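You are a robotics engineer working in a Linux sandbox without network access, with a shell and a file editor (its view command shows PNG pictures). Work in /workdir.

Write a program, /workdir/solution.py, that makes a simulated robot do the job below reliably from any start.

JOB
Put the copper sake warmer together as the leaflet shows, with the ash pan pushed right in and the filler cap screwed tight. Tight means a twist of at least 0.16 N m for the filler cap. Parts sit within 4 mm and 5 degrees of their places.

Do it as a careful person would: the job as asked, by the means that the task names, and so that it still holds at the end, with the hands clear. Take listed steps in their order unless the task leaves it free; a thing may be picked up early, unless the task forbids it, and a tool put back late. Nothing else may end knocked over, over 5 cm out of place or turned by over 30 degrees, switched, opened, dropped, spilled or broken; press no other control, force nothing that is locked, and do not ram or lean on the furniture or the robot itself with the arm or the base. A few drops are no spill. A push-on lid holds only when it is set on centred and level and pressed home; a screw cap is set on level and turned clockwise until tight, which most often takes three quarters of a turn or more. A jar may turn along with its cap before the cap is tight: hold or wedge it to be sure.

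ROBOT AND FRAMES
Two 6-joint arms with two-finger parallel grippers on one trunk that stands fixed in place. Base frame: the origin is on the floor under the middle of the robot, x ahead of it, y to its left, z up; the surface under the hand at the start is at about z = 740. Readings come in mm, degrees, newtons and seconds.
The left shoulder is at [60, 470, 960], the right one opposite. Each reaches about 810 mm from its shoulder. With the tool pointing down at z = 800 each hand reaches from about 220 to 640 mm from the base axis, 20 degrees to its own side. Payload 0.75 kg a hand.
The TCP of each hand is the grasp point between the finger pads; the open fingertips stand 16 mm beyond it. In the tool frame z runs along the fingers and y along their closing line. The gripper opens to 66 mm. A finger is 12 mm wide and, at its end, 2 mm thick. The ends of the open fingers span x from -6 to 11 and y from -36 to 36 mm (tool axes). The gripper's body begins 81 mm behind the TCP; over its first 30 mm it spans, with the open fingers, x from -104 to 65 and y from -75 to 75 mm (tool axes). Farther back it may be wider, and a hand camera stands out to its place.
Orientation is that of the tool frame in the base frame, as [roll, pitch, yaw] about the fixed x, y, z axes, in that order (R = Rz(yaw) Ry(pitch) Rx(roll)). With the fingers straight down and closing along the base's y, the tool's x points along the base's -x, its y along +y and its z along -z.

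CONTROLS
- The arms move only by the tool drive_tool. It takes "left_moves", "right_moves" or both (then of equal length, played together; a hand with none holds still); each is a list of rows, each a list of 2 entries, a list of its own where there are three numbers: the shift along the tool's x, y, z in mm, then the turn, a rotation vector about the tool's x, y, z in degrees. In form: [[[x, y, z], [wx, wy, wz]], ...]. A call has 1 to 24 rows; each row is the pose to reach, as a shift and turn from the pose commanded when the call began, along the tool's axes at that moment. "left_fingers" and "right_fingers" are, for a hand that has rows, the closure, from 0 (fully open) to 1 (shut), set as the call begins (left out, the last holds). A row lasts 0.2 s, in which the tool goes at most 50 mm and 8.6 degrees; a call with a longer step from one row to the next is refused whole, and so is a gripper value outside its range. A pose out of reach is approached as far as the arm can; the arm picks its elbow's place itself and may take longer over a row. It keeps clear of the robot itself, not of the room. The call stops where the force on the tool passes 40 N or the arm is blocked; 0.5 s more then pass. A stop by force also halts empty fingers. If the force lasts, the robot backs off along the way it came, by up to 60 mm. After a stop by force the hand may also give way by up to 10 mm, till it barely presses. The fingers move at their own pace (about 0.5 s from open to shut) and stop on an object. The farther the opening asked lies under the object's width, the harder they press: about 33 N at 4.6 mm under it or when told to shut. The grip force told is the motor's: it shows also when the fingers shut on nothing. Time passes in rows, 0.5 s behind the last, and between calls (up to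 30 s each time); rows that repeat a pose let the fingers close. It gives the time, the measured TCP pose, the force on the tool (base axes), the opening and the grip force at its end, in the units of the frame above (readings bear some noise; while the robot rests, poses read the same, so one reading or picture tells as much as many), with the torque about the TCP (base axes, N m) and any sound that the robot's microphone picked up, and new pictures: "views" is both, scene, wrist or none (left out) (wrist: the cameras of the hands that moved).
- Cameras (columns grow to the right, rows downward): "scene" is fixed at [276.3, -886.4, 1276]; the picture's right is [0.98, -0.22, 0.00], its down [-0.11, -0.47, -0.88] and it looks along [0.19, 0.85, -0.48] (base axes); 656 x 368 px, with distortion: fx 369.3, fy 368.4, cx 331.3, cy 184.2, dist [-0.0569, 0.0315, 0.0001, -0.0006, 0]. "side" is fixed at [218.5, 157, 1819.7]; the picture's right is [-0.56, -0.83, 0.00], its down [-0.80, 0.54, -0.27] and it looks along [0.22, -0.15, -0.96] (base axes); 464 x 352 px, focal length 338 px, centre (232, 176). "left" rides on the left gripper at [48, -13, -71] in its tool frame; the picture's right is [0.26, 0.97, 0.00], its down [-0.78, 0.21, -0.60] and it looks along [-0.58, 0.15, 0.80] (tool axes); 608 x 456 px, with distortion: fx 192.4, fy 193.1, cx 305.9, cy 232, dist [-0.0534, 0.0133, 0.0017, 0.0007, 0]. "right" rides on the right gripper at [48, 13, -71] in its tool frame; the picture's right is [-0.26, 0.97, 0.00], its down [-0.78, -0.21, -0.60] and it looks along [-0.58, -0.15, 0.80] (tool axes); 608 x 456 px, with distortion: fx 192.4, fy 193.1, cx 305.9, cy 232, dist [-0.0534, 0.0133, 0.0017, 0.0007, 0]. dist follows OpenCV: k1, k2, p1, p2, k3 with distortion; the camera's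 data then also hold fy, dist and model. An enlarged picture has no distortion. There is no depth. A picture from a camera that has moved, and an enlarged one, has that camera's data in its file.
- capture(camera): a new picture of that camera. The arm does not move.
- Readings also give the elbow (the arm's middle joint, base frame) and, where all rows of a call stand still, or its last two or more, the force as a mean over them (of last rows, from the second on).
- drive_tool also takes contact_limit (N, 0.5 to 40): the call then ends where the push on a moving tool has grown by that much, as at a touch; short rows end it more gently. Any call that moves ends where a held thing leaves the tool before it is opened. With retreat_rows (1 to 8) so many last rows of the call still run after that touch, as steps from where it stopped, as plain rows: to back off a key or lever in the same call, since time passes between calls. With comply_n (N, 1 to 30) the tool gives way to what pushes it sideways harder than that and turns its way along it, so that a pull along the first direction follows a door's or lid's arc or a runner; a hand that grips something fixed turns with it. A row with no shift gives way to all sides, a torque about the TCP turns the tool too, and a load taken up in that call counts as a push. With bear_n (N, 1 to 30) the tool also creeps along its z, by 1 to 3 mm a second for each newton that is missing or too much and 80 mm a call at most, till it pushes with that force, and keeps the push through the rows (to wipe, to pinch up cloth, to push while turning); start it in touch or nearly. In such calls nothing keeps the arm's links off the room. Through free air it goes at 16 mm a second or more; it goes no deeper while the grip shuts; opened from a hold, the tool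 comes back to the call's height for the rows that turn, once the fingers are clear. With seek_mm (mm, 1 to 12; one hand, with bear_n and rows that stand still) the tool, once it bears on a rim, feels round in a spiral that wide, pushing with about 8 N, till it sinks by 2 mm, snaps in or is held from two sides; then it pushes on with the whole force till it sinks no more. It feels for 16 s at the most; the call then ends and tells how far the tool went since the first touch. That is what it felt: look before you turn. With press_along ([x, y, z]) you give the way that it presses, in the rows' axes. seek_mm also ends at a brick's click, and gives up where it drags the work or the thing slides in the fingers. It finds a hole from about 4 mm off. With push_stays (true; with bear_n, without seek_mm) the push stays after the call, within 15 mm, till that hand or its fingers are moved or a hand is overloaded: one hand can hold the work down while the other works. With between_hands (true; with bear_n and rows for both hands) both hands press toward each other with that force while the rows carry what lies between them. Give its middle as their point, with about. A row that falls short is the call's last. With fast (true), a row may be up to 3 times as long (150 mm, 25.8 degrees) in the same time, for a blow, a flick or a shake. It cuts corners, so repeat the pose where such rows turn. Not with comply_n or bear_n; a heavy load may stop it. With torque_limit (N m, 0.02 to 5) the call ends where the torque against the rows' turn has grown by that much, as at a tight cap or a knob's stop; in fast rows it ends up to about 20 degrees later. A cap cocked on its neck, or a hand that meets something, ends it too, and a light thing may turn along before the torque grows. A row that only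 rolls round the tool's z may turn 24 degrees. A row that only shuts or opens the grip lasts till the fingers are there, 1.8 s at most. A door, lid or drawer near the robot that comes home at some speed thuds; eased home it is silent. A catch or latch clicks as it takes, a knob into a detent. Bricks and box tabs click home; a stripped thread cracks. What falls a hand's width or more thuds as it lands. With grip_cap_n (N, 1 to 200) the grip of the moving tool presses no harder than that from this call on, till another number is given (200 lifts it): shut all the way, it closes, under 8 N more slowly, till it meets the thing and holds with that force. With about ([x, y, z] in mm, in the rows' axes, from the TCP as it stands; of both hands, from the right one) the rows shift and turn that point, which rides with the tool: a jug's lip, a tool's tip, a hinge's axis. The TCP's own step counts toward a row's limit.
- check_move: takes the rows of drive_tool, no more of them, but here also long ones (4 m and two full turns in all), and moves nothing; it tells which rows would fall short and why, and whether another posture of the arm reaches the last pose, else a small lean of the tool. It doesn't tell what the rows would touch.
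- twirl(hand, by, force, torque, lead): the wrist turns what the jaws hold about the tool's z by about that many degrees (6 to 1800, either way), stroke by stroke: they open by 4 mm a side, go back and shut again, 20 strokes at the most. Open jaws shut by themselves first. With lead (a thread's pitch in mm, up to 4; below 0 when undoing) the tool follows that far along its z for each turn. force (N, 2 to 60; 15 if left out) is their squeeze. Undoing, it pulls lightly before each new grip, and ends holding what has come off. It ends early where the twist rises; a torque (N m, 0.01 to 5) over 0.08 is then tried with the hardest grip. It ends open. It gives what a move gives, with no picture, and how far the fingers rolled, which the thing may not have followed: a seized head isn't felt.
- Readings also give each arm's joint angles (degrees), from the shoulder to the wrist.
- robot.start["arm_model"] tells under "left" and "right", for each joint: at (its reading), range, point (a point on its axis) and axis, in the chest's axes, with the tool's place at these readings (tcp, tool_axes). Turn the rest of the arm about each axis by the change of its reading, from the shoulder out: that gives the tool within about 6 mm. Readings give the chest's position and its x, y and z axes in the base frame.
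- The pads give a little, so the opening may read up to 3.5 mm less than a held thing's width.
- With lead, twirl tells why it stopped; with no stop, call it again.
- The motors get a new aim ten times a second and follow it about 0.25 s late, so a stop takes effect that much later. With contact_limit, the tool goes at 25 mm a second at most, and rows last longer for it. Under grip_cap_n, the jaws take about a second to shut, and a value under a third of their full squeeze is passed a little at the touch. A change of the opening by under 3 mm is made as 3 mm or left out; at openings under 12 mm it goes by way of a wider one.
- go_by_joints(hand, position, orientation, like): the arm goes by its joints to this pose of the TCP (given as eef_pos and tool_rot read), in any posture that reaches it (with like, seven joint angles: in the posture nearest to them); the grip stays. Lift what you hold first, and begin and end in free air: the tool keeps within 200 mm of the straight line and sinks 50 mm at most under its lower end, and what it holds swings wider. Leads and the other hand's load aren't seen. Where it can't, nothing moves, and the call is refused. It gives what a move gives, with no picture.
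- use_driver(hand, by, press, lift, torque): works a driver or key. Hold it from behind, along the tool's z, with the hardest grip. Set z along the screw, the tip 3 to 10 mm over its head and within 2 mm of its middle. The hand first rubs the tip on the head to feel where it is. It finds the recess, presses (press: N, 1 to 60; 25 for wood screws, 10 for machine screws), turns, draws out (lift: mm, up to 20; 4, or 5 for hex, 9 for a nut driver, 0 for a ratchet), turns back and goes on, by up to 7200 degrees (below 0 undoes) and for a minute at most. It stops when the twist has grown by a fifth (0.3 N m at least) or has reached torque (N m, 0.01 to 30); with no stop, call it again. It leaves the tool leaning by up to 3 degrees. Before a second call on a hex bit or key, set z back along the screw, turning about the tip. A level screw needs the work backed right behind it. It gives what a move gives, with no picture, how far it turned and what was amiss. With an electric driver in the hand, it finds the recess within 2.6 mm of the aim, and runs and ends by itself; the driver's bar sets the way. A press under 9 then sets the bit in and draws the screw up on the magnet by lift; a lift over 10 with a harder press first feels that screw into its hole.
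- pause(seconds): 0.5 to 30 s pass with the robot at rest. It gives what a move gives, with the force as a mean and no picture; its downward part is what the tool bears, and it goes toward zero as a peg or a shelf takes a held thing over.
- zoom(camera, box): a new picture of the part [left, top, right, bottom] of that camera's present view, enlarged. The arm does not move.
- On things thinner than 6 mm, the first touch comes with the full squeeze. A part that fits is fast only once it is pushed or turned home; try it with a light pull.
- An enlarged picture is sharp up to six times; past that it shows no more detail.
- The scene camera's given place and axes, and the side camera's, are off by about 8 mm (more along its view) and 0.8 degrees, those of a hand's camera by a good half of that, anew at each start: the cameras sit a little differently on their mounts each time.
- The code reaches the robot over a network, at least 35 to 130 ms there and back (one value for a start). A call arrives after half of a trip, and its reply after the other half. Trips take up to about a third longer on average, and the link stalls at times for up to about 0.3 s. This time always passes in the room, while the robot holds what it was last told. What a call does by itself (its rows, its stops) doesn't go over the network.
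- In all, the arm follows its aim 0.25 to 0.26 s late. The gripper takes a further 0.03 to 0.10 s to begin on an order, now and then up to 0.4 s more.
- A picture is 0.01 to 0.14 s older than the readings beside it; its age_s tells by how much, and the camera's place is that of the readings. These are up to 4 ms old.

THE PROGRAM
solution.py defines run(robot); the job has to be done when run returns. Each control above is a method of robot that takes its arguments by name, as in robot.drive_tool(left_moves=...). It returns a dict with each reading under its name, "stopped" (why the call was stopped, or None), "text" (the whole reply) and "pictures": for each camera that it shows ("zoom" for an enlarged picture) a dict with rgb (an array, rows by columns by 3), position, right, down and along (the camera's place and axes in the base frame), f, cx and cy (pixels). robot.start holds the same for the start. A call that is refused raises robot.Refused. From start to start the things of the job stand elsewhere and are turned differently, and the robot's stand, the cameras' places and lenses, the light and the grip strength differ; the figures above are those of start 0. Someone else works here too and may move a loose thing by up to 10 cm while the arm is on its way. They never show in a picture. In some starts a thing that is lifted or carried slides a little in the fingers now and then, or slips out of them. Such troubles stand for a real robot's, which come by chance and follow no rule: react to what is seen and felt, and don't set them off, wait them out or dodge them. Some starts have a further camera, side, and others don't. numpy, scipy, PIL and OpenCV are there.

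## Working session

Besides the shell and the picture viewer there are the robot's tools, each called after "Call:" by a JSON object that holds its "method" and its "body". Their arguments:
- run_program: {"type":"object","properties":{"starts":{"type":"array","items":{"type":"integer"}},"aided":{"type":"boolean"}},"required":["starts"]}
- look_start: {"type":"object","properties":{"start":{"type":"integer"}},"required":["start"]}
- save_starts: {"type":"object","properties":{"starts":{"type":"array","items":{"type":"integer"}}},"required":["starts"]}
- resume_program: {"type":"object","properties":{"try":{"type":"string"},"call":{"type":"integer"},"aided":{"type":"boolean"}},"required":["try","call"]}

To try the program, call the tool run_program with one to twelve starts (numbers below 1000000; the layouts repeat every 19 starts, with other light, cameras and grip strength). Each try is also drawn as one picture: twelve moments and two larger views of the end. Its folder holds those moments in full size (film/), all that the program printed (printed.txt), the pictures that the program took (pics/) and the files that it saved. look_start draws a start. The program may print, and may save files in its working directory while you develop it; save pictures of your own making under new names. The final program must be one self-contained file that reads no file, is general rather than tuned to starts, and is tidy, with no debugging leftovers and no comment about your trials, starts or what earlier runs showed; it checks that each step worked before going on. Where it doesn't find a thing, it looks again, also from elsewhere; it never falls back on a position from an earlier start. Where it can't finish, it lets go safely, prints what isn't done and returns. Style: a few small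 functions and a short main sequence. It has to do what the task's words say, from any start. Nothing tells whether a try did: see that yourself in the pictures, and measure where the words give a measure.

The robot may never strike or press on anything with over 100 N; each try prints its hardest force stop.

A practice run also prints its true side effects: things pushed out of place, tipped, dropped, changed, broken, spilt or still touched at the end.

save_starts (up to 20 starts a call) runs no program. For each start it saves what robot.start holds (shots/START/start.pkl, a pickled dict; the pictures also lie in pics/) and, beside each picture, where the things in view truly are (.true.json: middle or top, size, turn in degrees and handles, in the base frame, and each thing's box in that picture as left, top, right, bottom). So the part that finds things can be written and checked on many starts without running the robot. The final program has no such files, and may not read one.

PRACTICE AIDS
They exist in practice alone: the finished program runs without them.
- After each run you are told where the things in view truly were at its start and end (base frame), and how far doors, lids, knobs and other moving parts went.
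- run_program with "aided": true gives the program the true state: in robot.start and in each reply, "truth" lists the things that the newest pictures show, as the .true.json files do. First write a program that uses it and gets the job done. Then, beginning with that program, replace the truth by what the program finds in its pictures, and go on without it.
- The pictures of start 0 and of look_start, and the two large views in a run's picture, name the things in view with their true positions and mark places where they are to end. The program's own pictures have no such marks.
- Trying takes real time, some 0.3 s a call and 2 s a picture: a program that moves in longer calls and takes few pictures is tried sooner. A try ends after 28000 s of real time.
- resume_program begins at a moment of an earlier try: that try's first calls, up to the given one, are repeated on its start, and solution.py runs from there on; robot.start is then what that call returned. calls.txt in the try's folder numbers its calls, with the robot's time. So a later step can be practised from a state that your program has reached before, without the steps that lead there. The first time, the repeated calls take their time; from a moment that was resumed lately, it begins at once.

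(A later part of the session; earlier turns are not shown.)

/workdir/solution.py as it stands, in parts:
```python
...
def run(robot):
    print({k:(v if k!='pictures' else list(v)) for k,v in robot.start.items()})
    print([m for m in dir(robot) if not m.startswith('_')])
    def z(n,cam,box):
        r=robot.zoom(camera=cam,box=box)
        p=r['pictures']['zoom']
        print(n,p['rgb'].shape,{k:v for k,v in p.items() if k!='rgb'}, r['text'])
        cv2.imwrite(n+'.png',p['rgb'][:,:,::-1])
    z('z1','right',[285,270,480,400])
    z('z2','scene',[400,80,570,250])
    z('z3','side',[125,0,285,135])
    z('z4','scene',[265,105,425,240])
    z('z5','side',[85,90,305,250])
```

View /workdir/pics/a.png

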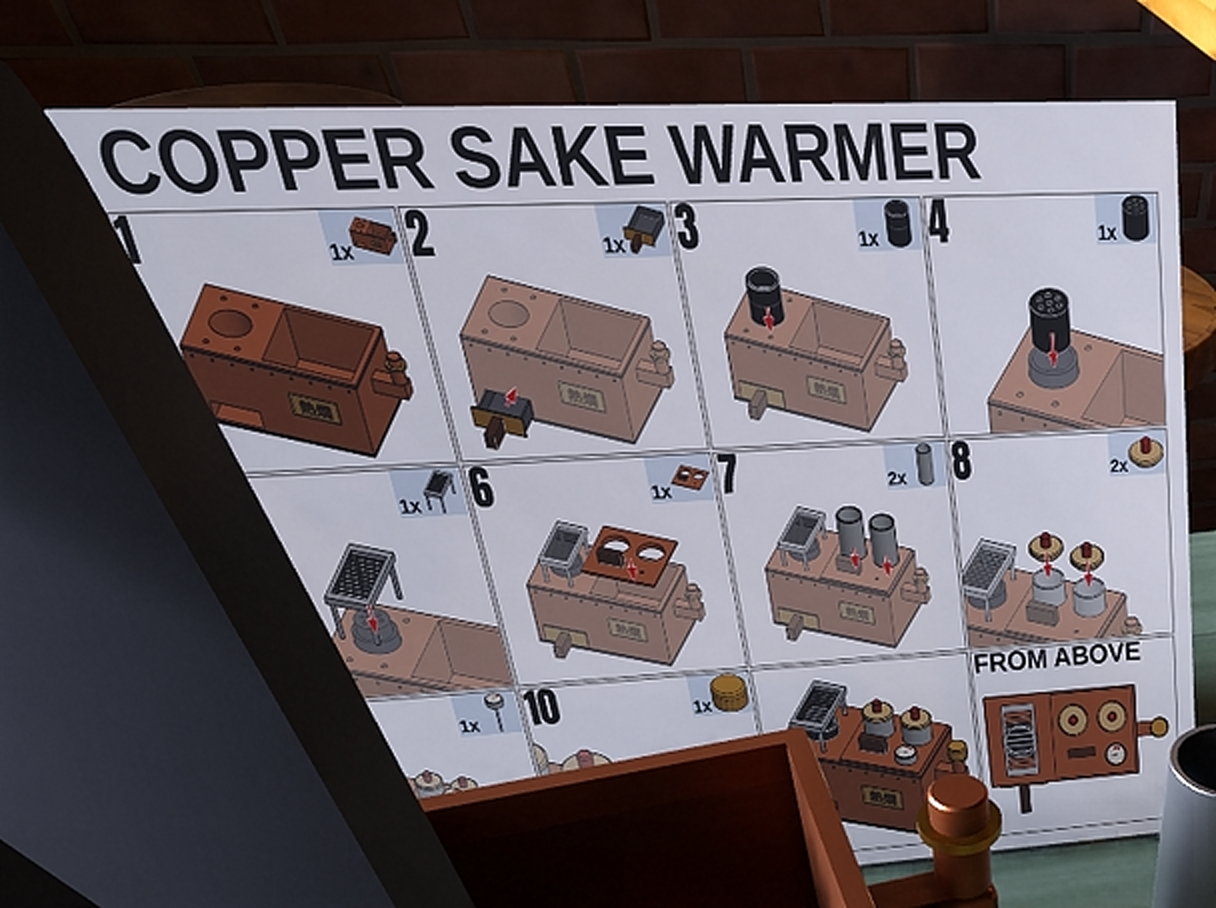

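View /workdir/pics/b.png

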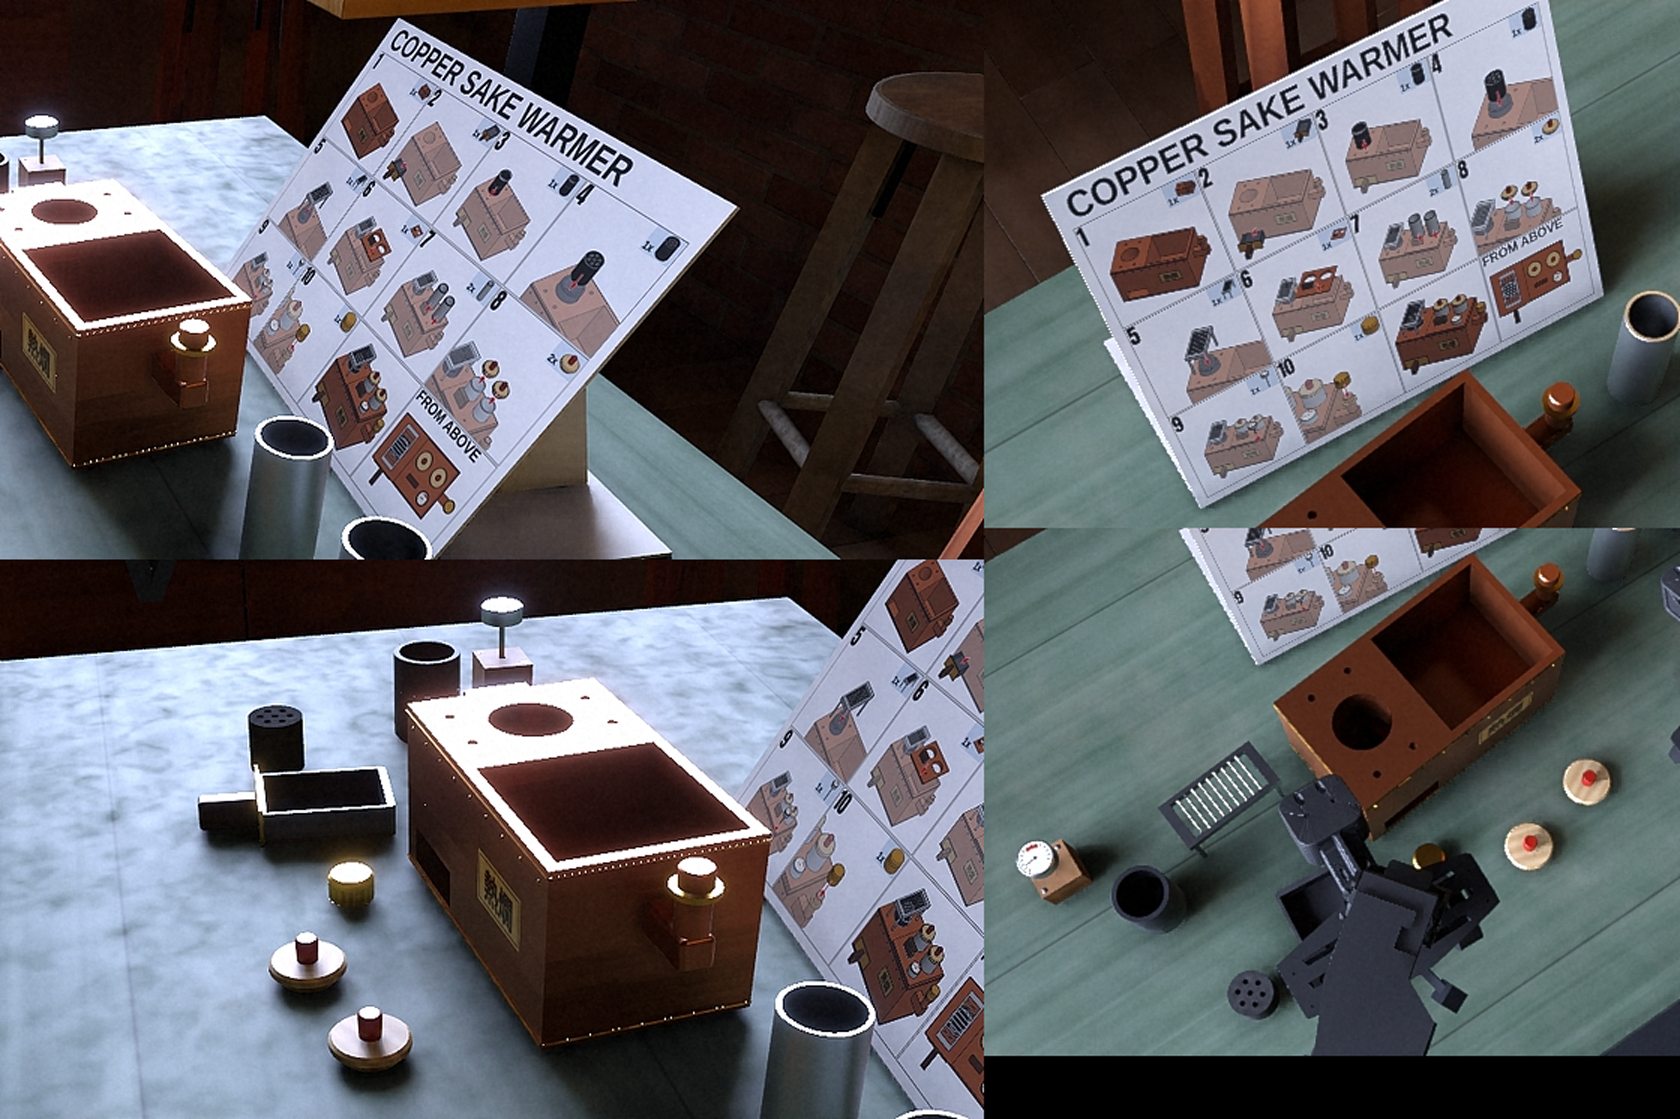

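```bash
cd /workdir; python3 - <<'E'
import pickle, cv2, numpy as np
for cam,cols,sc in (('scene',4,0.72),('side',5,0.8),('left',5,0.62)):
    ims=[]
    for s in range(19):
        st=pickle.load(open(f'/workdir/shots/{s}/start.pkl','rb'))
        p=st['pictures'][cam]
        im=p['rgb'][:,:,::-1].copy()
        if cam!='left': print(cam,s,im.shape,p['position'],p['along'],p['f'],p.get('dist'))
        else: print(cam,s,im.shape,p['f'],p['fy'],p['cx'],p['cy'],p['dist'])
        cv2.putText(im,str(s),(5,25),0,0.9,(0,255,255),2)
        ims.append(cv2.resize(im,None,fx=sc,fy=sc,interpolation=cv2.INTER_AREA))
    h=max(i.shape[0] for i in ims); w=max(i.shape[1] for i in ims)
    rows=-(-19//cols)
    M=np.zeros((rows*h,cols*w,3),np.uint8)
    for k,i in enumerate(ims): M[k//cols*h:k//cols*h+i.shape[0],k%cols*w:k%cols*w+i.shape[1]]=i
    cv2.imwrite(f'pics/m_{cam}.png',M)
E
```

```text
scene 0 (368, 656, 3) [ 276.3 -886.4 1276. ] [ 0.193   0.8539 -0.4834] 369.3 [-0.0569  0.0315  0.0001 -0.0006  0.    ]
scene 1 (368, 656, 3) [ 326.4  795.1 1308.9] [ 0.1501 -0.8595 -0.4886] 412.9 [-0.0569  0.0315  0.0001 -0.0006  0.    ]
scene 2 (368, 656, 3) [  144.5 -1279.9  1225.5] [ 0.2342  0.933  -0.2731] 472.6 [-0.0569  0.0315  0.0001 -0.0006  0.    ]
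scene 3 (368, 656, 3) [ -52.7 1128.4 1399.2] [ 0.4109 -0.821  -0.3965] 472.6 [-0.0569  0.0315  0.0001 -0.0006  0.    ]
scene 4 (368, 656, 3) [ 209.9 -897.9 1219.8] [ 0.2805  0.8636 -0.419 ] 377.3 [-0.0569  0.0315  0.0001 -0.0006  0.    ]
scene 5 (368, 656, 3) [ 351.1  920.5 1217.9] [ 0.1709 -0.903  -0.3942] 415.7 [-0.0569  0.0315  0.0001 -0.0006  0.    ]
scene 6 (368, 656, 3) [ 351.4  868.6 1164.2] [ 0.0867 -0.9458 -0.3129] 453.3 [-0.0569  0.0315  0.0001 -0.0006  0.    ]
scene 7 (368, 656, 3) [ 357.1  923.8 1185.6] [ 0.1552 -0.9213 -0.3565] 419.4 [-0.0569  0.0315  0.0001 -0.0006  0.    ]
scene 8 (368, 656, 3) [  -2.5 -848.2 1215.5] [ 0.5718  0.7043 -0.4207] 460.8 [-0.0569  0.0315  0.0001 -0.0006  0.    ]
scene 9 (368, 656, 3) [ 128.3 -831.9 1246.6] [ 0.3467  0.8294 -0.4381] 384.8 [-0.0569  0.0315  0.0001 -0.0006  0.    ]
scene 10 (368, 656, 3) [ 319.6  950.3 1107.5] [ 0.1363 -0.9585 -0.2503] 455.0 [-0.0569  0.0315  0.0001 -0.0006  0.    ]
scene 11 (368, 656, 3) [   -8.2 -1112.   1362.4] [ 0.4252  0.8006 -0.4223] 472.6 [-0.0569  0.0315  0.0001 -0.0006  0.    ]
scene 12 (368, 656, 3) [ 230.5 1164.9 1297.4] [ 0.159  -0.9318 -0.3263] 472.6 [-0.0569  0.0315  0.0001 -0.0006  0.    ]
scene 13 (368, 656, 3) [ 295.8  944.5 1161.2] [ 0.1992 -0.93   -0.309 ] 454.5 [-0.0569  0.0315  0.0001 -0.0006  0.    ]
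scene 14 (368, 656, 3) [ 255.6  850.8 1149.4] [ 0.1813 -0.9406 -0.2871] 470.0 [-0.0569  0.0315  0.0001 -0.0006  0.    ]
scene 15 (368, 656, 3) [ 139.5  789.4 1119.3] [ 0.4127 -0.8734 -0.2586] 464.7 [-0.0569  0.0315  0.0001 -0.0006  0.    ]
scene 16 (368, 656, 3) [  78.6 1080.3 1455.6] [ 0.2757 -0.8513 -0.4463] 472.6 [-0.0569  0.0315  0.0001 -0.0006  0.    ]
scene 17 (368, 656, 3) [ 150.1 -875.6 1231.9] [ 0.3427  0.8465 -0.4074] 408.4 [-0.0569  0.0315  0.0001 -0.0006  0.    ]
scene 18 (368, 656, 3) [ -42.9 -827.  1216.4] [ 0.5132  0.7784 -0.3615] 446.6 [-0.0569  0.0315  0.0001 -0.0006  0.    ]
side 0 (352, 464, 3) [ 218.5  157.  1819.7] [ 0.2205 -0.1488 -0.964 ] 338.1 None
side 1 (352, 464, 3) [ 674.3  119.7 1829.6] [-0.2313 -0.1206 -0.9654] 328.7 None
side 2 (352, 464, 3) [  46.5 -118.4 2180.5] [ 0.2724  0.0356 -0.9615] 483.6 None
side 3 (352, 464, 3) [ 141.8  106.2 2188.9] [ 0.243  -0.0406 -0.9692] 483.6 None
side 4 (352, 464, 3) [ 211.9  -37.2 1836.6] [ 0.2352  0.02   -0.9717] 457.5 None
side 5 (352, 464, 3) [ 596.2 -128.1 1829.8] [-0.1276  0.1847 -0.9745] 358.8 None
side 6 (352, 464, 3) [  89.   -95.1 2186.9] [ 0.2469  0.0236 -0.9688] 483.6 None
side 7 (352, 464, 3) [1.4540e+02 3.0000e-01 2.1668e+03] [ 0.2635  0.0384 -0.9639] 483.6 None
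side 8 (352, 464, 3) [  91.5 -123.3 2140.7] [ 0.3045  0.0024 -0.9525] 483.6 None
side 9 (352, 464, 3) [ 308.1  -59.6 1841.8] [ 0.1982  0.0658 -0.9779] 446.3 None
side 10 (352, 464, 3) [ 332.5  145.8 1855.7] [ 0.1911 -0.0938 -0.9771] 447.5 None
side 11 (352, 464, 3) [ 330.7 -367.5 1772.5] [ 0.183  0.271 -0.945] 370.8 None
side 12 (352, 464, 3) [  84.4 -121.5 2181.3] [ 0.2555  0.0627 -0.9648] 483.6 None
side 13 (352, 464, 3) [   7.9   53.3 2147.4] [ 0.32    0.013  -0.9473] 483.6 None
side 14 (352, 464, 3) [  17.1 -332.5 2123.2] [ 0.3151  0.2252 -0.922 ] 483.6 None
side 15 (352, 464, 3) [ 199.4 -301.  1802.4] [ 0.2251  0.2687 -0.9366] 343.3 None
side 16 (352, 464, 3) [ 275.  -372.5 1819.5] [ 0.1802  0.2795 -0.9431] 366.3 None
side 17 (352, 464, 3) [ 260.5  106.9 1838. ] [ 0.2776 -0.1337 -0.9513] 427.8 None
side 18 (352, 464, 3) [  76.4  100.9 2184.9] [ 0.2847 -0.0862 -0.9547] 483.6 None
left 0 (456, 608, 3) 192.4 193.1 305.9 232.0 [-0.0534  0.0133  0.0017  0.0007  0.    ]
left 1 (456, 608, 3) 192.4 193.1 305.9 232.0 [-0.0534  0.0133  0.0017  0.0007  0.    ]
left 2 (456, 608, 3) 192.4 193.1 305.9 232.0 [-0.0534  0.0133  0.0017  0.0007  0.    ]
left 3 (456, 608, 3) 192.4 193.1 305.9 232.0 [-0.0534  0.0133  0.0017  0.0007  0.    ]
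left 4 (456, 608, 3) 192.4 193.1 305.9 232.0 [-0.0534  0.0133  0.0017  0.0007  0.    ]
left 5 (456, 608, 3) 192.4 193.1 305.9 232.0 [-0.0534  0.0133  0.0017  0.0007  0.    ]
left 6 (456, 608, 3) 192.4 193.1 305.9 232.0 [-0.0534  0.0133  0.0017  0.0007  0.    ]
left 7 (456, 608, 3) 192.4 193.1 305.9 232.0 [-0.0534  0.0133  0.0017  0.0007  0.    ]
left 8 (456, 608, 3) 192.4 193.1 305.9 232.0 [-0.0534  0.0133  0.0017  0.0007  0.    ]
left 9 (456, 608, 3) 192.4 193.1 305.9 232.0 [-0.0534  0.0133  0.0017  0.0007  0.    ]
left 10 (456, 608, 3) 192.4 193.1 305.9 232.0 [-0.0534  0.0133  0.0017  0.0007  0.    ]
left 11 (456, 608, 3) 192.4 193.1 305.9 232.0 [-0.0534  0.0133  0.0017  0.0007  0.    ]
left 12 (456, 608, 3) 192.4 193.1 305.9 232.0 [-0.0534  0.0133  0.0017  0.0007  0.    ]
left 13 (456, 608, 3) 192.4 193.1 305.9 232.0 [-0.0534  0.0133  0.0017  0.0007  0.    ]
left 14 (456, 608, 3) 192.4 193.1 305.9 232.0 [-0.0534  0.0133  0.0017  0.0007  0.    ]
left 15 (456, 608, 3) 192.4 193.1 305.9 232.0 [-0.0534  0.0133  0.0017  0.0007  0.    ]
left 16 (456, 608, 3) 192.4 193.1 305.9 232.0 [-0.0534  0.0133  0.0017  0.0007  0.    ]
left 17 (456, 608, 3) 192.4 193.1 305.9 232.0 [-0.0534  0.0133  0.0017  0.0007  0.    ]
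left 18 (456, 608, 3) 192.4 193.1 305.9 232.0 [-0.0534  0.0133  0.0017  0.0007  0.    ]
```

View /workdir/pics/m_scene.png

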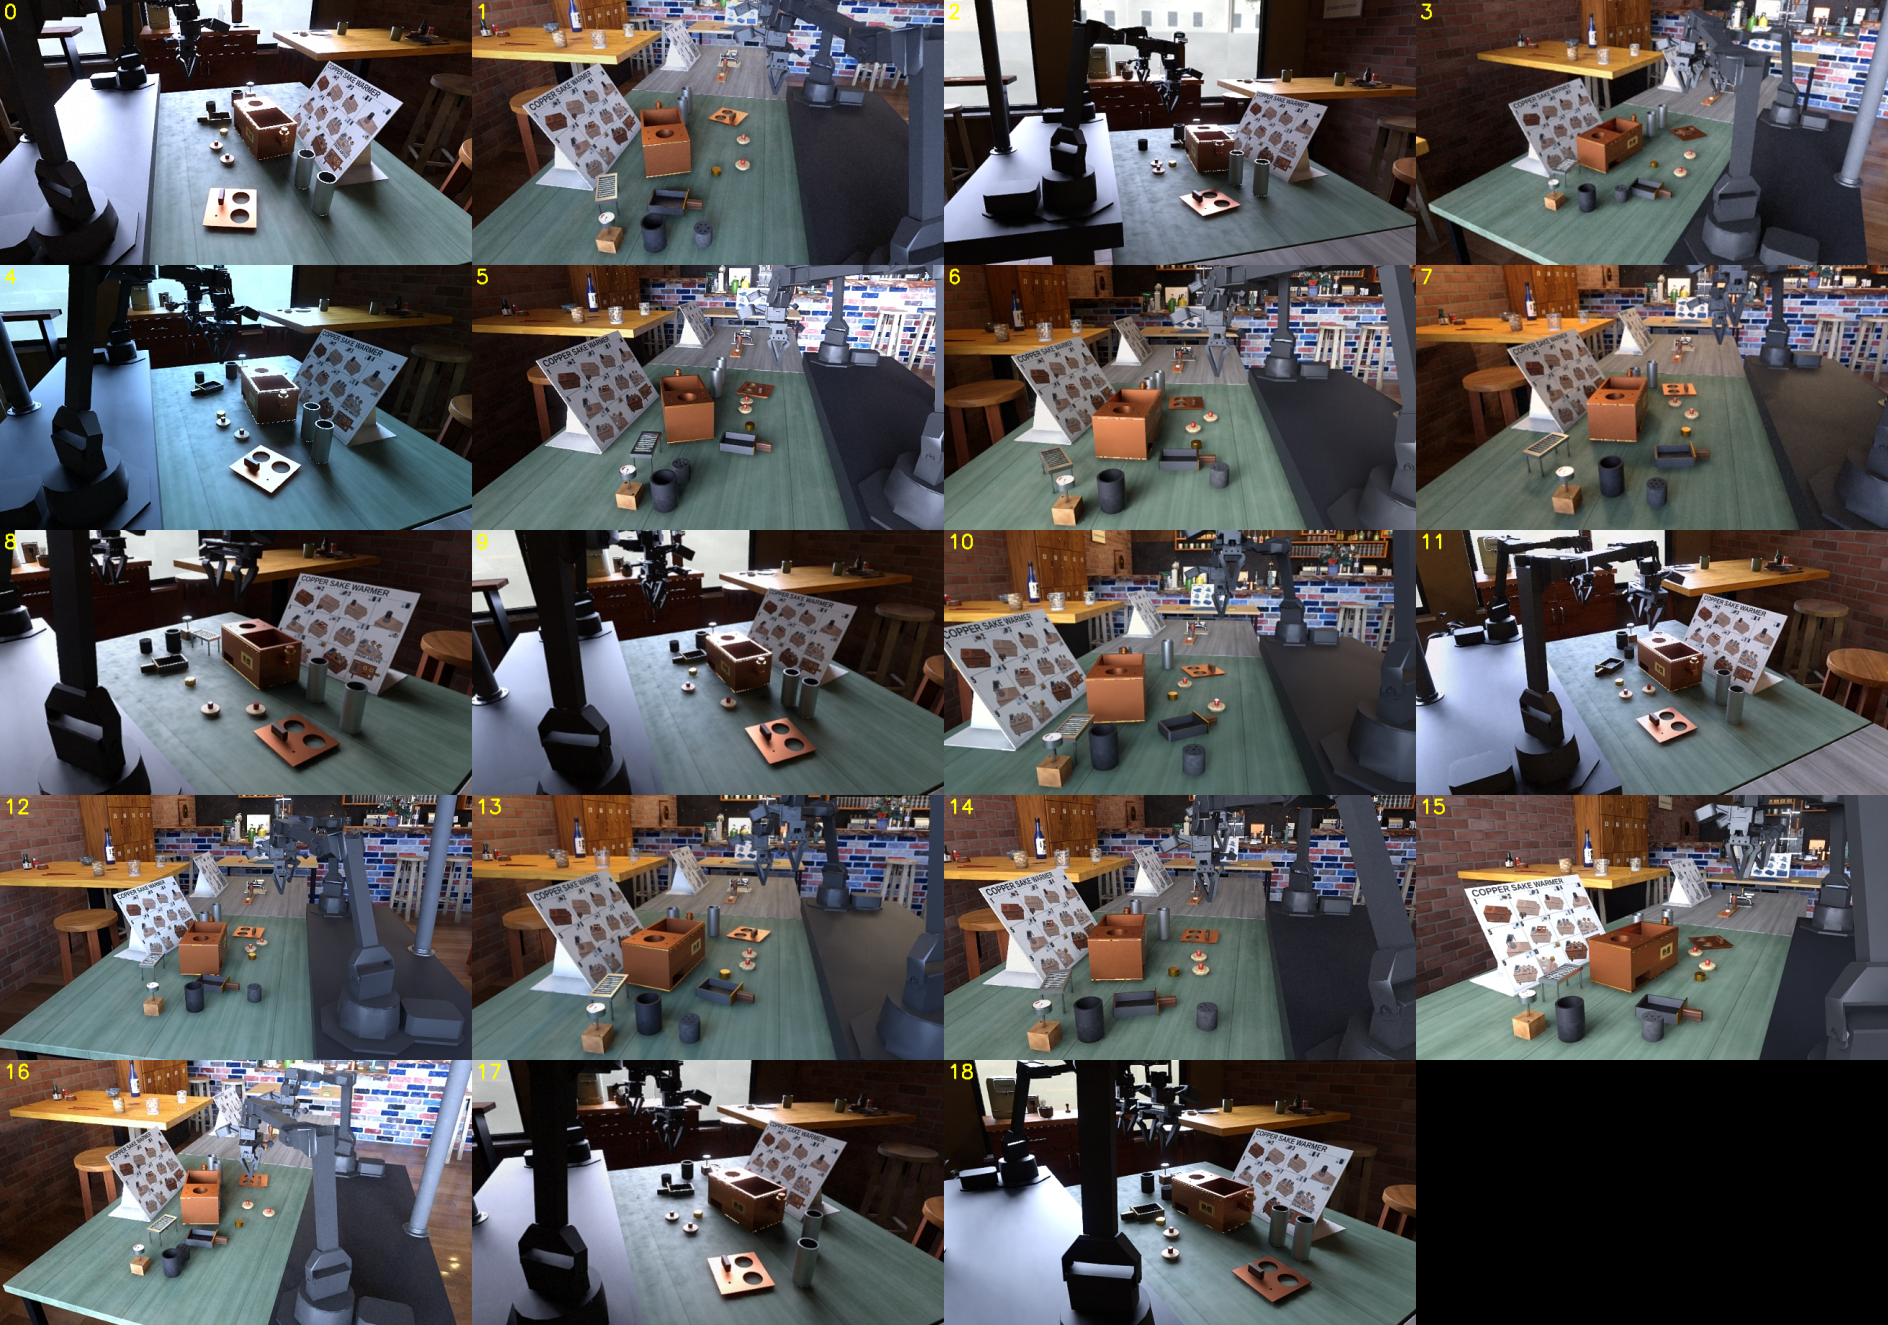

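View /workdir/pics/m_left.png

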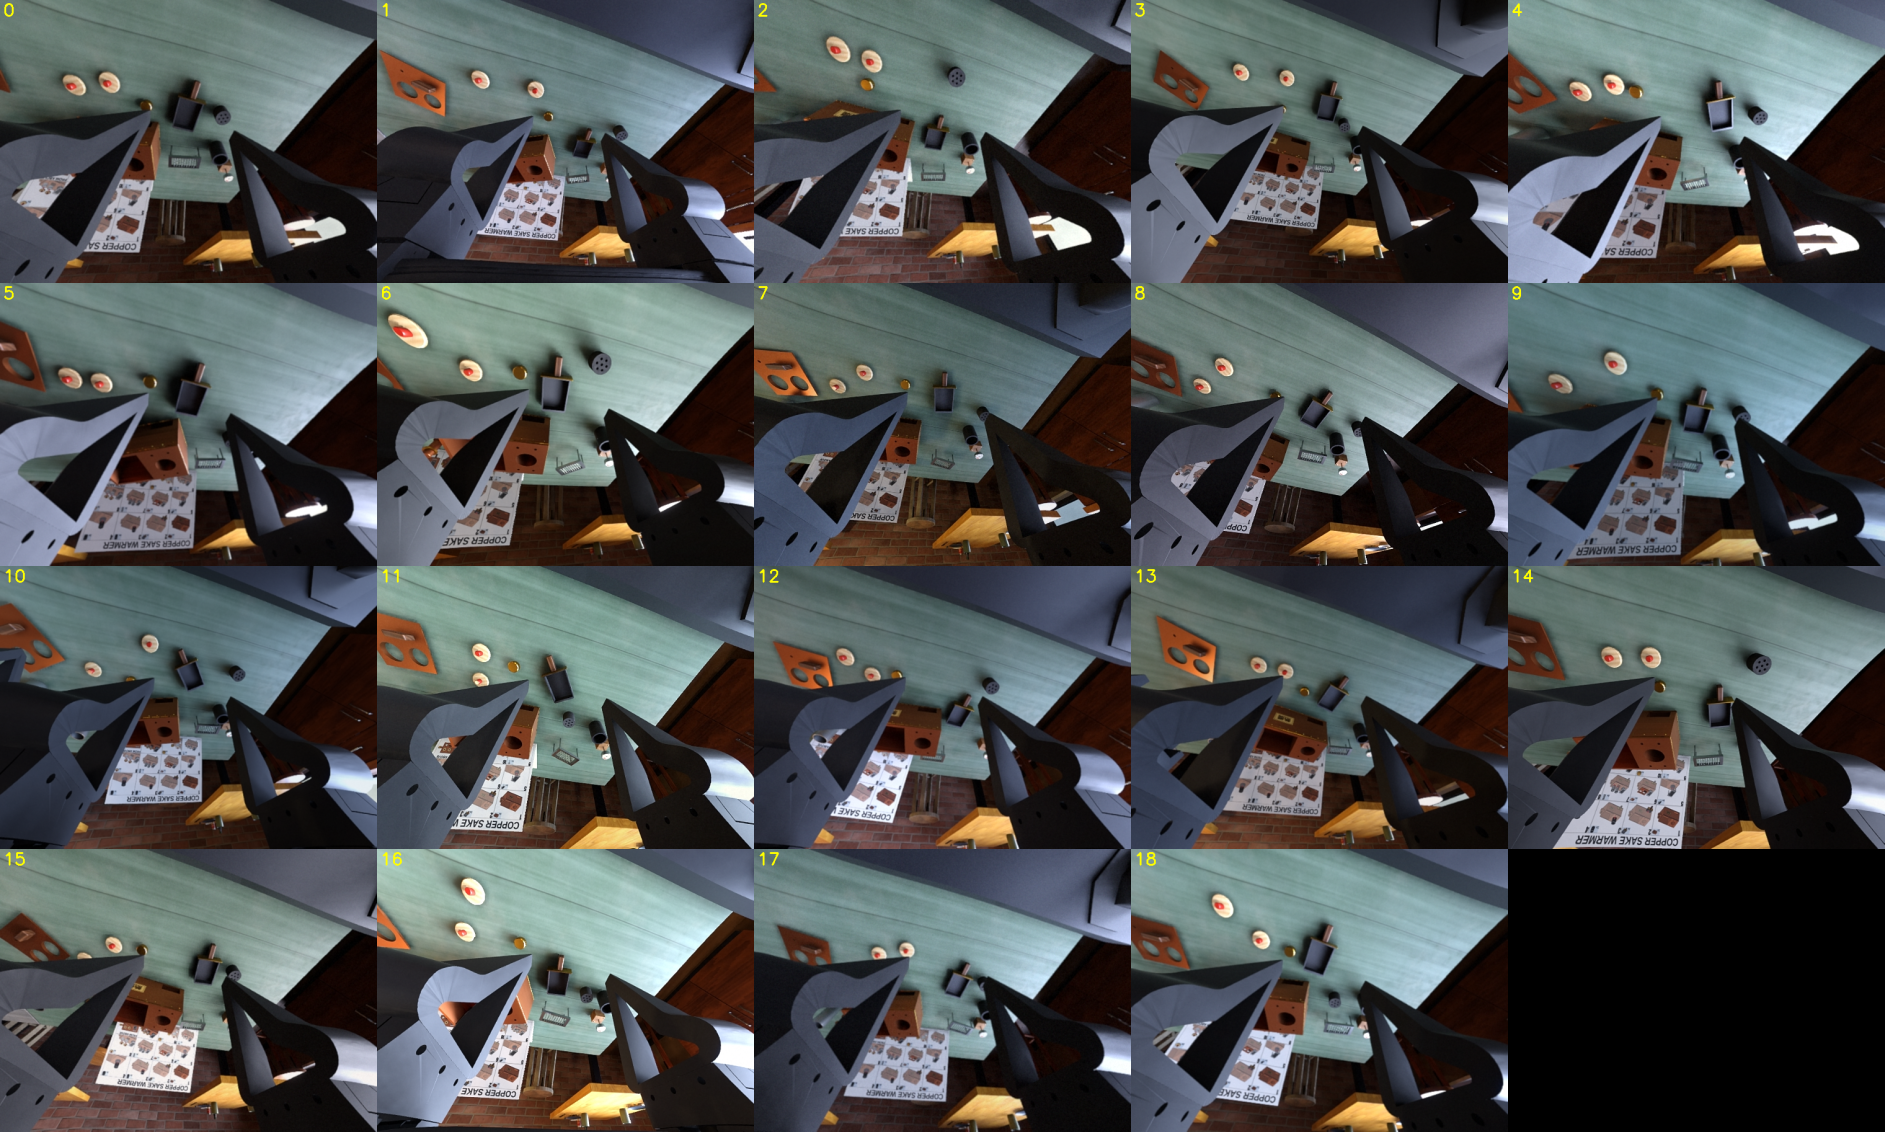

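```bash
cd /workdir; cat runs/002_start0/calls.txt; python3 - <<'E'
import pickle, json, glob, numpy as np
np.set_printoptions(precision=1,suppress=True,linewidth=200)
from scipy.spatial.transform import Rotation as Ro
S={'L':np.array([60,470]),'R':np.array([60,-470])}
allT={}
for s in range(19):
    T={}
    for f in glob.glob(f'/workdir/shots/{s}/pics/*.true.json'):
        for t in json.load(open(f))['things']: T[(t['name'],tuple(t['centre']))]=t
    T=list(T.values()); allT[s]=T
    b=[t for t in T if 'body' in t['name']][0]
    a=np.radians(b['yaw']); ex=np.array([np.cos(a),np.sin(a)]); ey=np.array([-np.sin(a),np.cos(a)])
    c=np.array(b['centre'][:2])-ex*22
    P={'slot':c-75*ex-100*ey,'hole':c-75*ex,'cover':c+55*ex-35*ey,'bk1':c+22*ex+20*ey,'bk2':c+88*ex+20*ey,'th':c+95*ex-35*ey,'neck':c+158*ex}
    out=f'{s:2d} '
    for k,p in P.items(): out+=f'{k} {np.linalg.norm(p-S["L"]):.0f}/{np.linalg.norm(p-S["R"]):.0f} '
    out+=' | '
    for t in sorted(T,key=lambda t:t['name']):
        if t is b: continue
        p=np.array(t['centre'][:2]); out+=f'{t["name"].split()[-1][:4]} {np.linalg.norm(p-S["L"]):.0f}/{np.linalg.norm(p-S["R"]):.0f} '
    print(out)
pickle.dump(allT,open('truth19.pkl','wb'))
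for s in range(19):
    st=pickle.load(open(f'/workdir/shots/{s}/start.pkl','rb'))
    o=''
    for h in('left','right'):
        R=Ro.from_euler('xyz',st[h+'_tool_rot'],degrees=True).as_matrix(); p=st['pictures'][h]
        o+=f"{R.T@(p['position']-st[h+'_eef_pos'])} {(R.T@p['along']*100)} {(R.T@p['right']*100)}   "
    print(s,o)
E
```

```text
1 0.1 s zoom
2 0.3 s zoom
3 0.4 s zoom
4 0.6 s zoom
5 0.7 s zoom
 0 slot 607/625 hole 669/700 cover 751/597 bk1 757/661 bk2 809/630 th 785/577 neck 857/584  | pan 472/717 cove 898/336 lid 624/523 lid 715/473 briq 414/804 cap 575/626 pot 519/901 ther 581/1001 gril 610/837 beak 963/566 beak 1055/552 
 1 slot 661/628 hole 700/722 cover 806/655 bk1 796/715 bk2 857/705 th 843/649 neck 914/681  | pan 529/805 cove 939/381 lid 571/530 lid 725/406 briq 393/853 cap 574/619 pot 486/931 ther 581/1001 gril 683/941 beak 951/583 beak 1056/571 
 2 slot 588/661 hole 666/722 cover 725/604 bk1 742/667 bk2 787/624 th 754/577 neck 825/567  | pan 548/809 cove 944/400 lid 579/528 lid 644/462 briq 386/714 cap 625/552 pot 492/913 ther 581/1001 gril 723/969 beak 909/565 beak 1016/581 
 3 slot 592/808 hole 683/867 cover 714/746 bk1 744/808 bk2 778/763 th 737/718 neck 803/702  | pan 403/782 cove 870/445 lid 492/617 lid 632/501 briq 425/889 cap 573/674 pot 472/1002 ther 569/1085 gril 662/1009 beak 867/621 beak 963/577 
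 4 slot 624/658 hole 704/721 cover 760/604 bk1 779/667 bk2 822/625 th 788/577 neck 858/569  | pan 455/721 cove 937/395 lid 689/480 lid 786/449 briq 383/826 cap 643/527 pot 524/902 ther 581/1001 gril 726/907 beak 953/594 beak 1024/549 
 5 slot 571/711 hole 622/799 cover 717/718 bk1 714/780 bk2 771/761 th 753/706 neck 825/727  | pan 443/734 cove 805/391 lid 637/549 lid 701/495 briq 495/953 cap 523/632 pot 491/1041 ther 569/1085 gril 610/974 beak 807/570 beak 936/514 
 6 slot 588/682 hole 666/746 cover 725/630 bk1 743/693 bk2 788/652 th 755/604 neck 825/596  | pan 494/683 cove 903/404 lid 660/510 lid 720/402 briq 373/730 cap 553/594 pot 515/924 ther 581/1001 gril 697/954 beak 937/545 beak 1021/505 
 7 slot 583/744 hole 661/815 cover 720/705 bk1 737/769 bk2 782/732 th 749/682 neck 820/680  | pan 423/785 cove 871/448 lid 615/550 lid 732/530 briq 393/959 cap 514/664 pot 500/990 ther 569/1085 gril 704/1044 beak 902/636 beak 965/552 
 8 slot 726/663 hole 811/730 cover 855/616 bk1 880/679 bk2 919/640 th 880/591 neck 948/586  | pan 543/645 cove 1018/414 lid 790/401 lid 896/446 briq 448/796 cap 667/535 pot 547/797 ther 609/921 gril 661/800 beak 1027/594 beak 1122/545 
 9 slot 582/665 hole 655/732 cover 722/619 bk1 735/683 bk2 783/644 th 753/595 neck 825/591  | pan 480/759 cove 968/451 lid 598/526 lid 766/484 briq 392/858 cap 546/642 pot 517/900 ther 581/1001 gril 646/882 beak 925/608 beak 987/600 
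10 slot 560/755 hole 630/833 cover 702/734 bk1 712/798 bk2 762/767 th 734/715 neck 806/722  | pan 428/769 cove 824/408 lid 483/622 lid 699/545 briq 328/915 cap 617/648 pot 503/994 ther 569/1085 gril 590/1007 beak 883/699 beak 924/526 
11 slot 640/649 hole 710/723 cover 781/618 bk1 792/682 bk2 841/649 th 812/598 neck 884/602  | pan 507/668 cove 899/385 lid 686/471 lid 738/530 briq 562/806 cap 611/555 pot 527/913 ther 581/1001 gril 696/939 beak 995/615 beak 1063/564 
12 slot 582/659 hole 650/731 cover 725/623 bk1 734/687 bk2 784/652 th 757/601 neck 829/602  | pan 505/775 cove 912/406 lid 709/478 lid 762/397 briq 366/769 cap 631/525 pot 479/911 ther 581/1001 gril 753/895 beak 964/612 beak 1080/567 
13 slot 544/789 hole 637/838 cover 663/711 bk1 695/770 bk2 727/719 th 685/679 neck 750/654  | pan 433/764 cove 813/385 lid 542/585 lid 616/514 briq 405/950 cap 521/681 pot 499/982 ther 569/1085 gril 629/999 beak 858/518 beak 907/673 
14 slot 656/644 hole 711/730 cover 801/645 bk1 802/708 bk2 857/687 th 836/632 neck 908/652  | pan 506/777 cove 892/384 lid 595/540 lid 690/477 briq 357/752 cap 615/607 pot 518/926 ther 581/1001 gril 684/923 beak 917/521 beak 1093/641 
15 slot 596/684 hole 679/742 cover 729/621 bk1 751/683 bk2 792/638 th 756/593 neck 825/579  | pan 457/716 cove 961/416 lid 709/471 lid 839/474 briq 399/801 cap 629/533 pot 506/933 ther 581/1001 gril 685/907 beak 995/684 beak 1046/592 
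16 slot 655/601 hole 696/692 cover 800/617 bk1 792/678 bk2 851/664 th 837/609 neck 908/636  | pan 537/746 cove 960/409 lid 713/484 lid 635/443 briq 513/865 cap 580/592 pot 487/932 ther 581/1001 gril 662/868 beak 966/578 beak 1058/620 
17 slot 651/630 hole 707/714 cover 797/627 bk1 797/690 bk2 853/668 th 832/614 neck 904/632  | pan 461/754 cove 908/398 lid 570/542 lid 669/488 briq 401/831 cap 632/585 pot 486/928 ther 581/1001 gril 618/926 beak 1009/639 beak 1042/512 
18 slot 609/651 hole 672/729 cover 753/629 bk1 759/693 bk2 812/663 th 787/610 neck 859/619  | pan 492/659 cove 969/437 lid 645/520 lid 704/405 briq 556/821 cap 579/597 pot 485/900 ther 581/1001 gril 635/927 beak 951/603 beak 1020/580 
0 [ 47.2 -11.5 -71.6] [-57.7  15.2  80.3] [25.6 96.7  0.1]   [ 47.6  13.1 -70.6] [-57.7 -15.4  80.2] [-25.7  96.6   0. ]   
1 [ 49.5 -13.1 -71.4] [-57.7  15.2  80.2] [25.6 96.7  0. ]   [ 48.6  12.6 -70.4] [-57.6 -15.3  80.3] [-25.7  96.7  -0. ]   
2 [ 48.5 -11.9 -71.3] [-57.7  15.1  80.3] [25.6 96.7  0.2]   [ 48.4  13.  -70.5] [-57.7 -15.3  80.2] [-25.6  96.7   0.1]   
3 [ 47.1 -13.6 -71.3] [-57.8  15.1  80.2] [25.5 96.7  0.1]   [ 47.3  12.8 -70.8] [-57.7 -15.5  80.2] [-25.8  96.6   0.1]   
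4 [ 49.5 -13.6 -71.6] [-57.5  15.4  80.4] [25.6 96.7 -0.2]   [ 48.8  12.2 -70.4] [-57.5 -15.2  80.4] [-25.6  96.7  -0.1]   
5 [ 46.8 -12.5 -71.3] [-57.7  15.5  80.2] [25.8 96.6 -0.1]   [ 47.3  13.  -70.6] [-57.7 -15.2  80.3] [-25.5  96.7  -0.1]   
6 [ 49.  -13.9 -71.5] [-57.8  15.2  80.1] [25.6 96.7  0.1]   [ 48.5  12.2 -70.5] [-57.8 -15.2  80.2] [-25.5  96.7  -0.1]   
7 [ 46.8 -12.1 -71.6] [-57.8  15.3  80.1] [25.5 96.7 -0. ]   [ 47.7  13.2 -70.5] [-57.7 -15.3  80.2] [-25.6  96.7  -0.1]   
8 [ 48.6 -13.8 -71.5] [-57.7  15.4  80.2] [25.7 96.6 -0.1]   [ 48.2  12.3 -70.7] [-57.7 -15.2  80.2] [-25.5  96.7  -0.1]   
9 [ 48.1 -13.9 -71.1] [-57.8  15.3  80.2] [25.6 96.7 -0. ]   [ 48.1  12.3 -70.3] [-57.6 -15.4  80.3] [-25.8  96.6   0.1]   
10 [ 46.6 -13.5 -71.6] [-57.7  15.3  80.2] [25.6 96.7 -0.1]   [ 47.2  12.  -70.4] [-57.7 -15.2  80.2] [-25.6  96.7  -0.1]   
11 [ 49.2 -11.8 -71.7] [-57.7  15.1  80.3] [25.4 96.7  0.1]   [ 48.8  13.  -70.6] [-57.6 -15.4  80.3] [-25.7  96.6   0. ]   
12 [ 47.  -12.9 -71.4] [-57.8  15.2  80.2] [25.6 96.7  0. ]   [ 47.4  12.9 -70.7] [-57.6 -15.3  80.3] [-25.7  96.6  -0. ]   
13 [ 47.  -13.  -71.2] [-57.6  15.2  80.3] [25.7 96.7  0.1]   [ 47.5  12.8 -70.6] [-57.5 -15.3  80.4] [-25.6  96.7   0.1]   
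14 [ 48.4 -13.9 -71.4] [-57.8  15.3  80.2] [25.6 96.7 -0. ]   [ 48.4  12.2 -70.8] [-57.8 -15.2  80.2] [-25.6  96.7  -0.1]   
15 [ 47.  -13.8 -71.6] [-57.7  15.3  80.2] [25.6 96.7 -0.1]   [ 47.5  12.4 -70.7] [-57.6 -15.2  80.3] [-25.7  96.6  -0.1]   
16 [ 47.5 -13.8 -71.2] [-57.6  15.2  80.3] [25.5 96.7  0. ]   [ 47.5  12.2 -70.9] [-57.6 -15.4  80.3] [-25.7  96.7   0.1]   
17 [ 46.8 -14.1 -71.6] [-57.6  15.4  80.3] [25.7 96.6 -0. ]   [ 47.3  12.3 -70.6] [-57.6 -15.2  80.3] [-25.5  96.7  -0. ]   
18 [ 48.4 -11.4 -71.5] [-57.7  15.2  80.3] [25.6 96.7  0.1]   [ 48.6  13.5 -70.5] [-57.7 -15.3  80.2] [-25.6  96.7   0. ]   
```

```bash
mkdir -p /workdir/dev; cd /workdir; cat > dev/base.py <<'E'
import numpy as np, cv2, pickle, time
from scipy.spatial.transform import Rotation as Ro
np.set_printoptions(precision=1,suppress=True,linewidth=200)
def rot(v): return Ro.from_rotvec(np.radians(v)).as_matrix()
def rotvec(R): return np.degrees(Ro.from_matrix(R).as_rotvec())
def pose(R,p):
    T=np.eye(4); T[:3,:3]=R; T[:3,3]=p; return T
DOWN=np.diag([-1.,1,-1])
def tool(p,yaw=0,tilt=0,spin=0):
    return pose(rot([0,0,yaw])@rot([0,-tilt,0])@DOWN@rot([0,0,spin]),p)
def read(r,h): return pose(Ro.from_euler('xyz',r[h+'_tool_rot'],degrees=True).as_matrix(),r[h+'_eef_pos'])
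class Rec:
    def __init__(s,robot):
        s.r=robot; s.log=[('start',{},robot.start)]; s.start=robot.start; s.Refused=robot.Refused
        s.last=robot.start
        s.cmd={h:read(robot.start,h) for h in('left','right')}
    def call(s,name,**k):
        t=time.time()
        r=getattr(s.r,name)(**k)
        s.log.append((name,k,r,{h:T.copy() for h,T in s.cmd.items()},time.time()-t))
        if 'left_eef_pos' in r: s.last=r
        return r
    def move(s,h,T,step=40,hold=0,**k):
        while True:
            C=s.cmd[h]; D=np.linalg.inv(C)@T; w=rotvec(D[:3,:3]); d=D[:3,3]
            n=max(1,int(np.ceil(max(np.linalg.norm(d)/step,np.linalg.norm(w)/8))))
            m=min(n,24-hold)
            rows=[[list(d*i/n),list(w*i/n)] for i in range(1,m+1)]
            if m==n: rows+=[rows[-1]]*hold
            s.cmd[h]=C@pose(rot(w*m/n),d*m/n)
            r=s.call('drive_tool',**{h+'_moves':rows},**k)
            if m==n or r['stopped']: return r
    def err(s,h):
        M=read(s.last,h); C=s.cmd[h]
        return f"{h} cmd {C[:3,3]} lag {M[:3,3]-C[:3,3]} rot {rotvec(M[:3,:3]@C[:3,:3].T)} F {np.array(s.last[h+'_wrist_force'])} q {np.array(s.last[h+'_joint angles'])} w {s.last[h+'_width']} st {s.last['stopped']}"
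    def save(s): pickle.dump(s.log,open('log.pkl','wb'))
E
cat > solution.py <<'E'
import sys; sys.path.insert(0,'/workdir/dev')
from base import *
def run(robot):
    R=Rec(robot)
    try: go(R)
    finally: R.save()
def go(R):
    r=R.move('left',tool([400,150,1050]),views='wrist'); print(r['text']); print(R.err('left'))
    r=R.call('check_move',left_moves=[[[-400,0,0],[0,0,0]]]); print(r)
    r=R.call('pause',seconds=2); print(R.err('left'))
    # right camera looks at left gripper
    r=R.move('right',tool([400,-100,1100],yaw=90,tilt=45),views='wrist'); print(R.err('right'))
    R.call('zoom',camera='right',box=[150,50,450,275])
    R.move('left',tool([400,150,1050],yaw=90),views='wrist'); print(R.err('left'))
    R.call('capture',camera='right')
    R.move('left',tool([400,150,1050],yaw=0),left_fingers=1,views='wrist'); print(R.err('left'))
    R.call('capture',camera='right')
    R.move('right',tool([350,-350,1100]),views='wrist'); print(R.err('right'))
    # small steps
    for ax in range(3):
        for d in (1,2,3,4,6,8,10,8,6,4,2,0,-2,-4,-6,-4,-2,0):
            p=np.array([450.,150,1000]); p[ax]+=d
            R.move('left',tool(p)); print(R.err('left'))
E
```

```text
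(no output)
```

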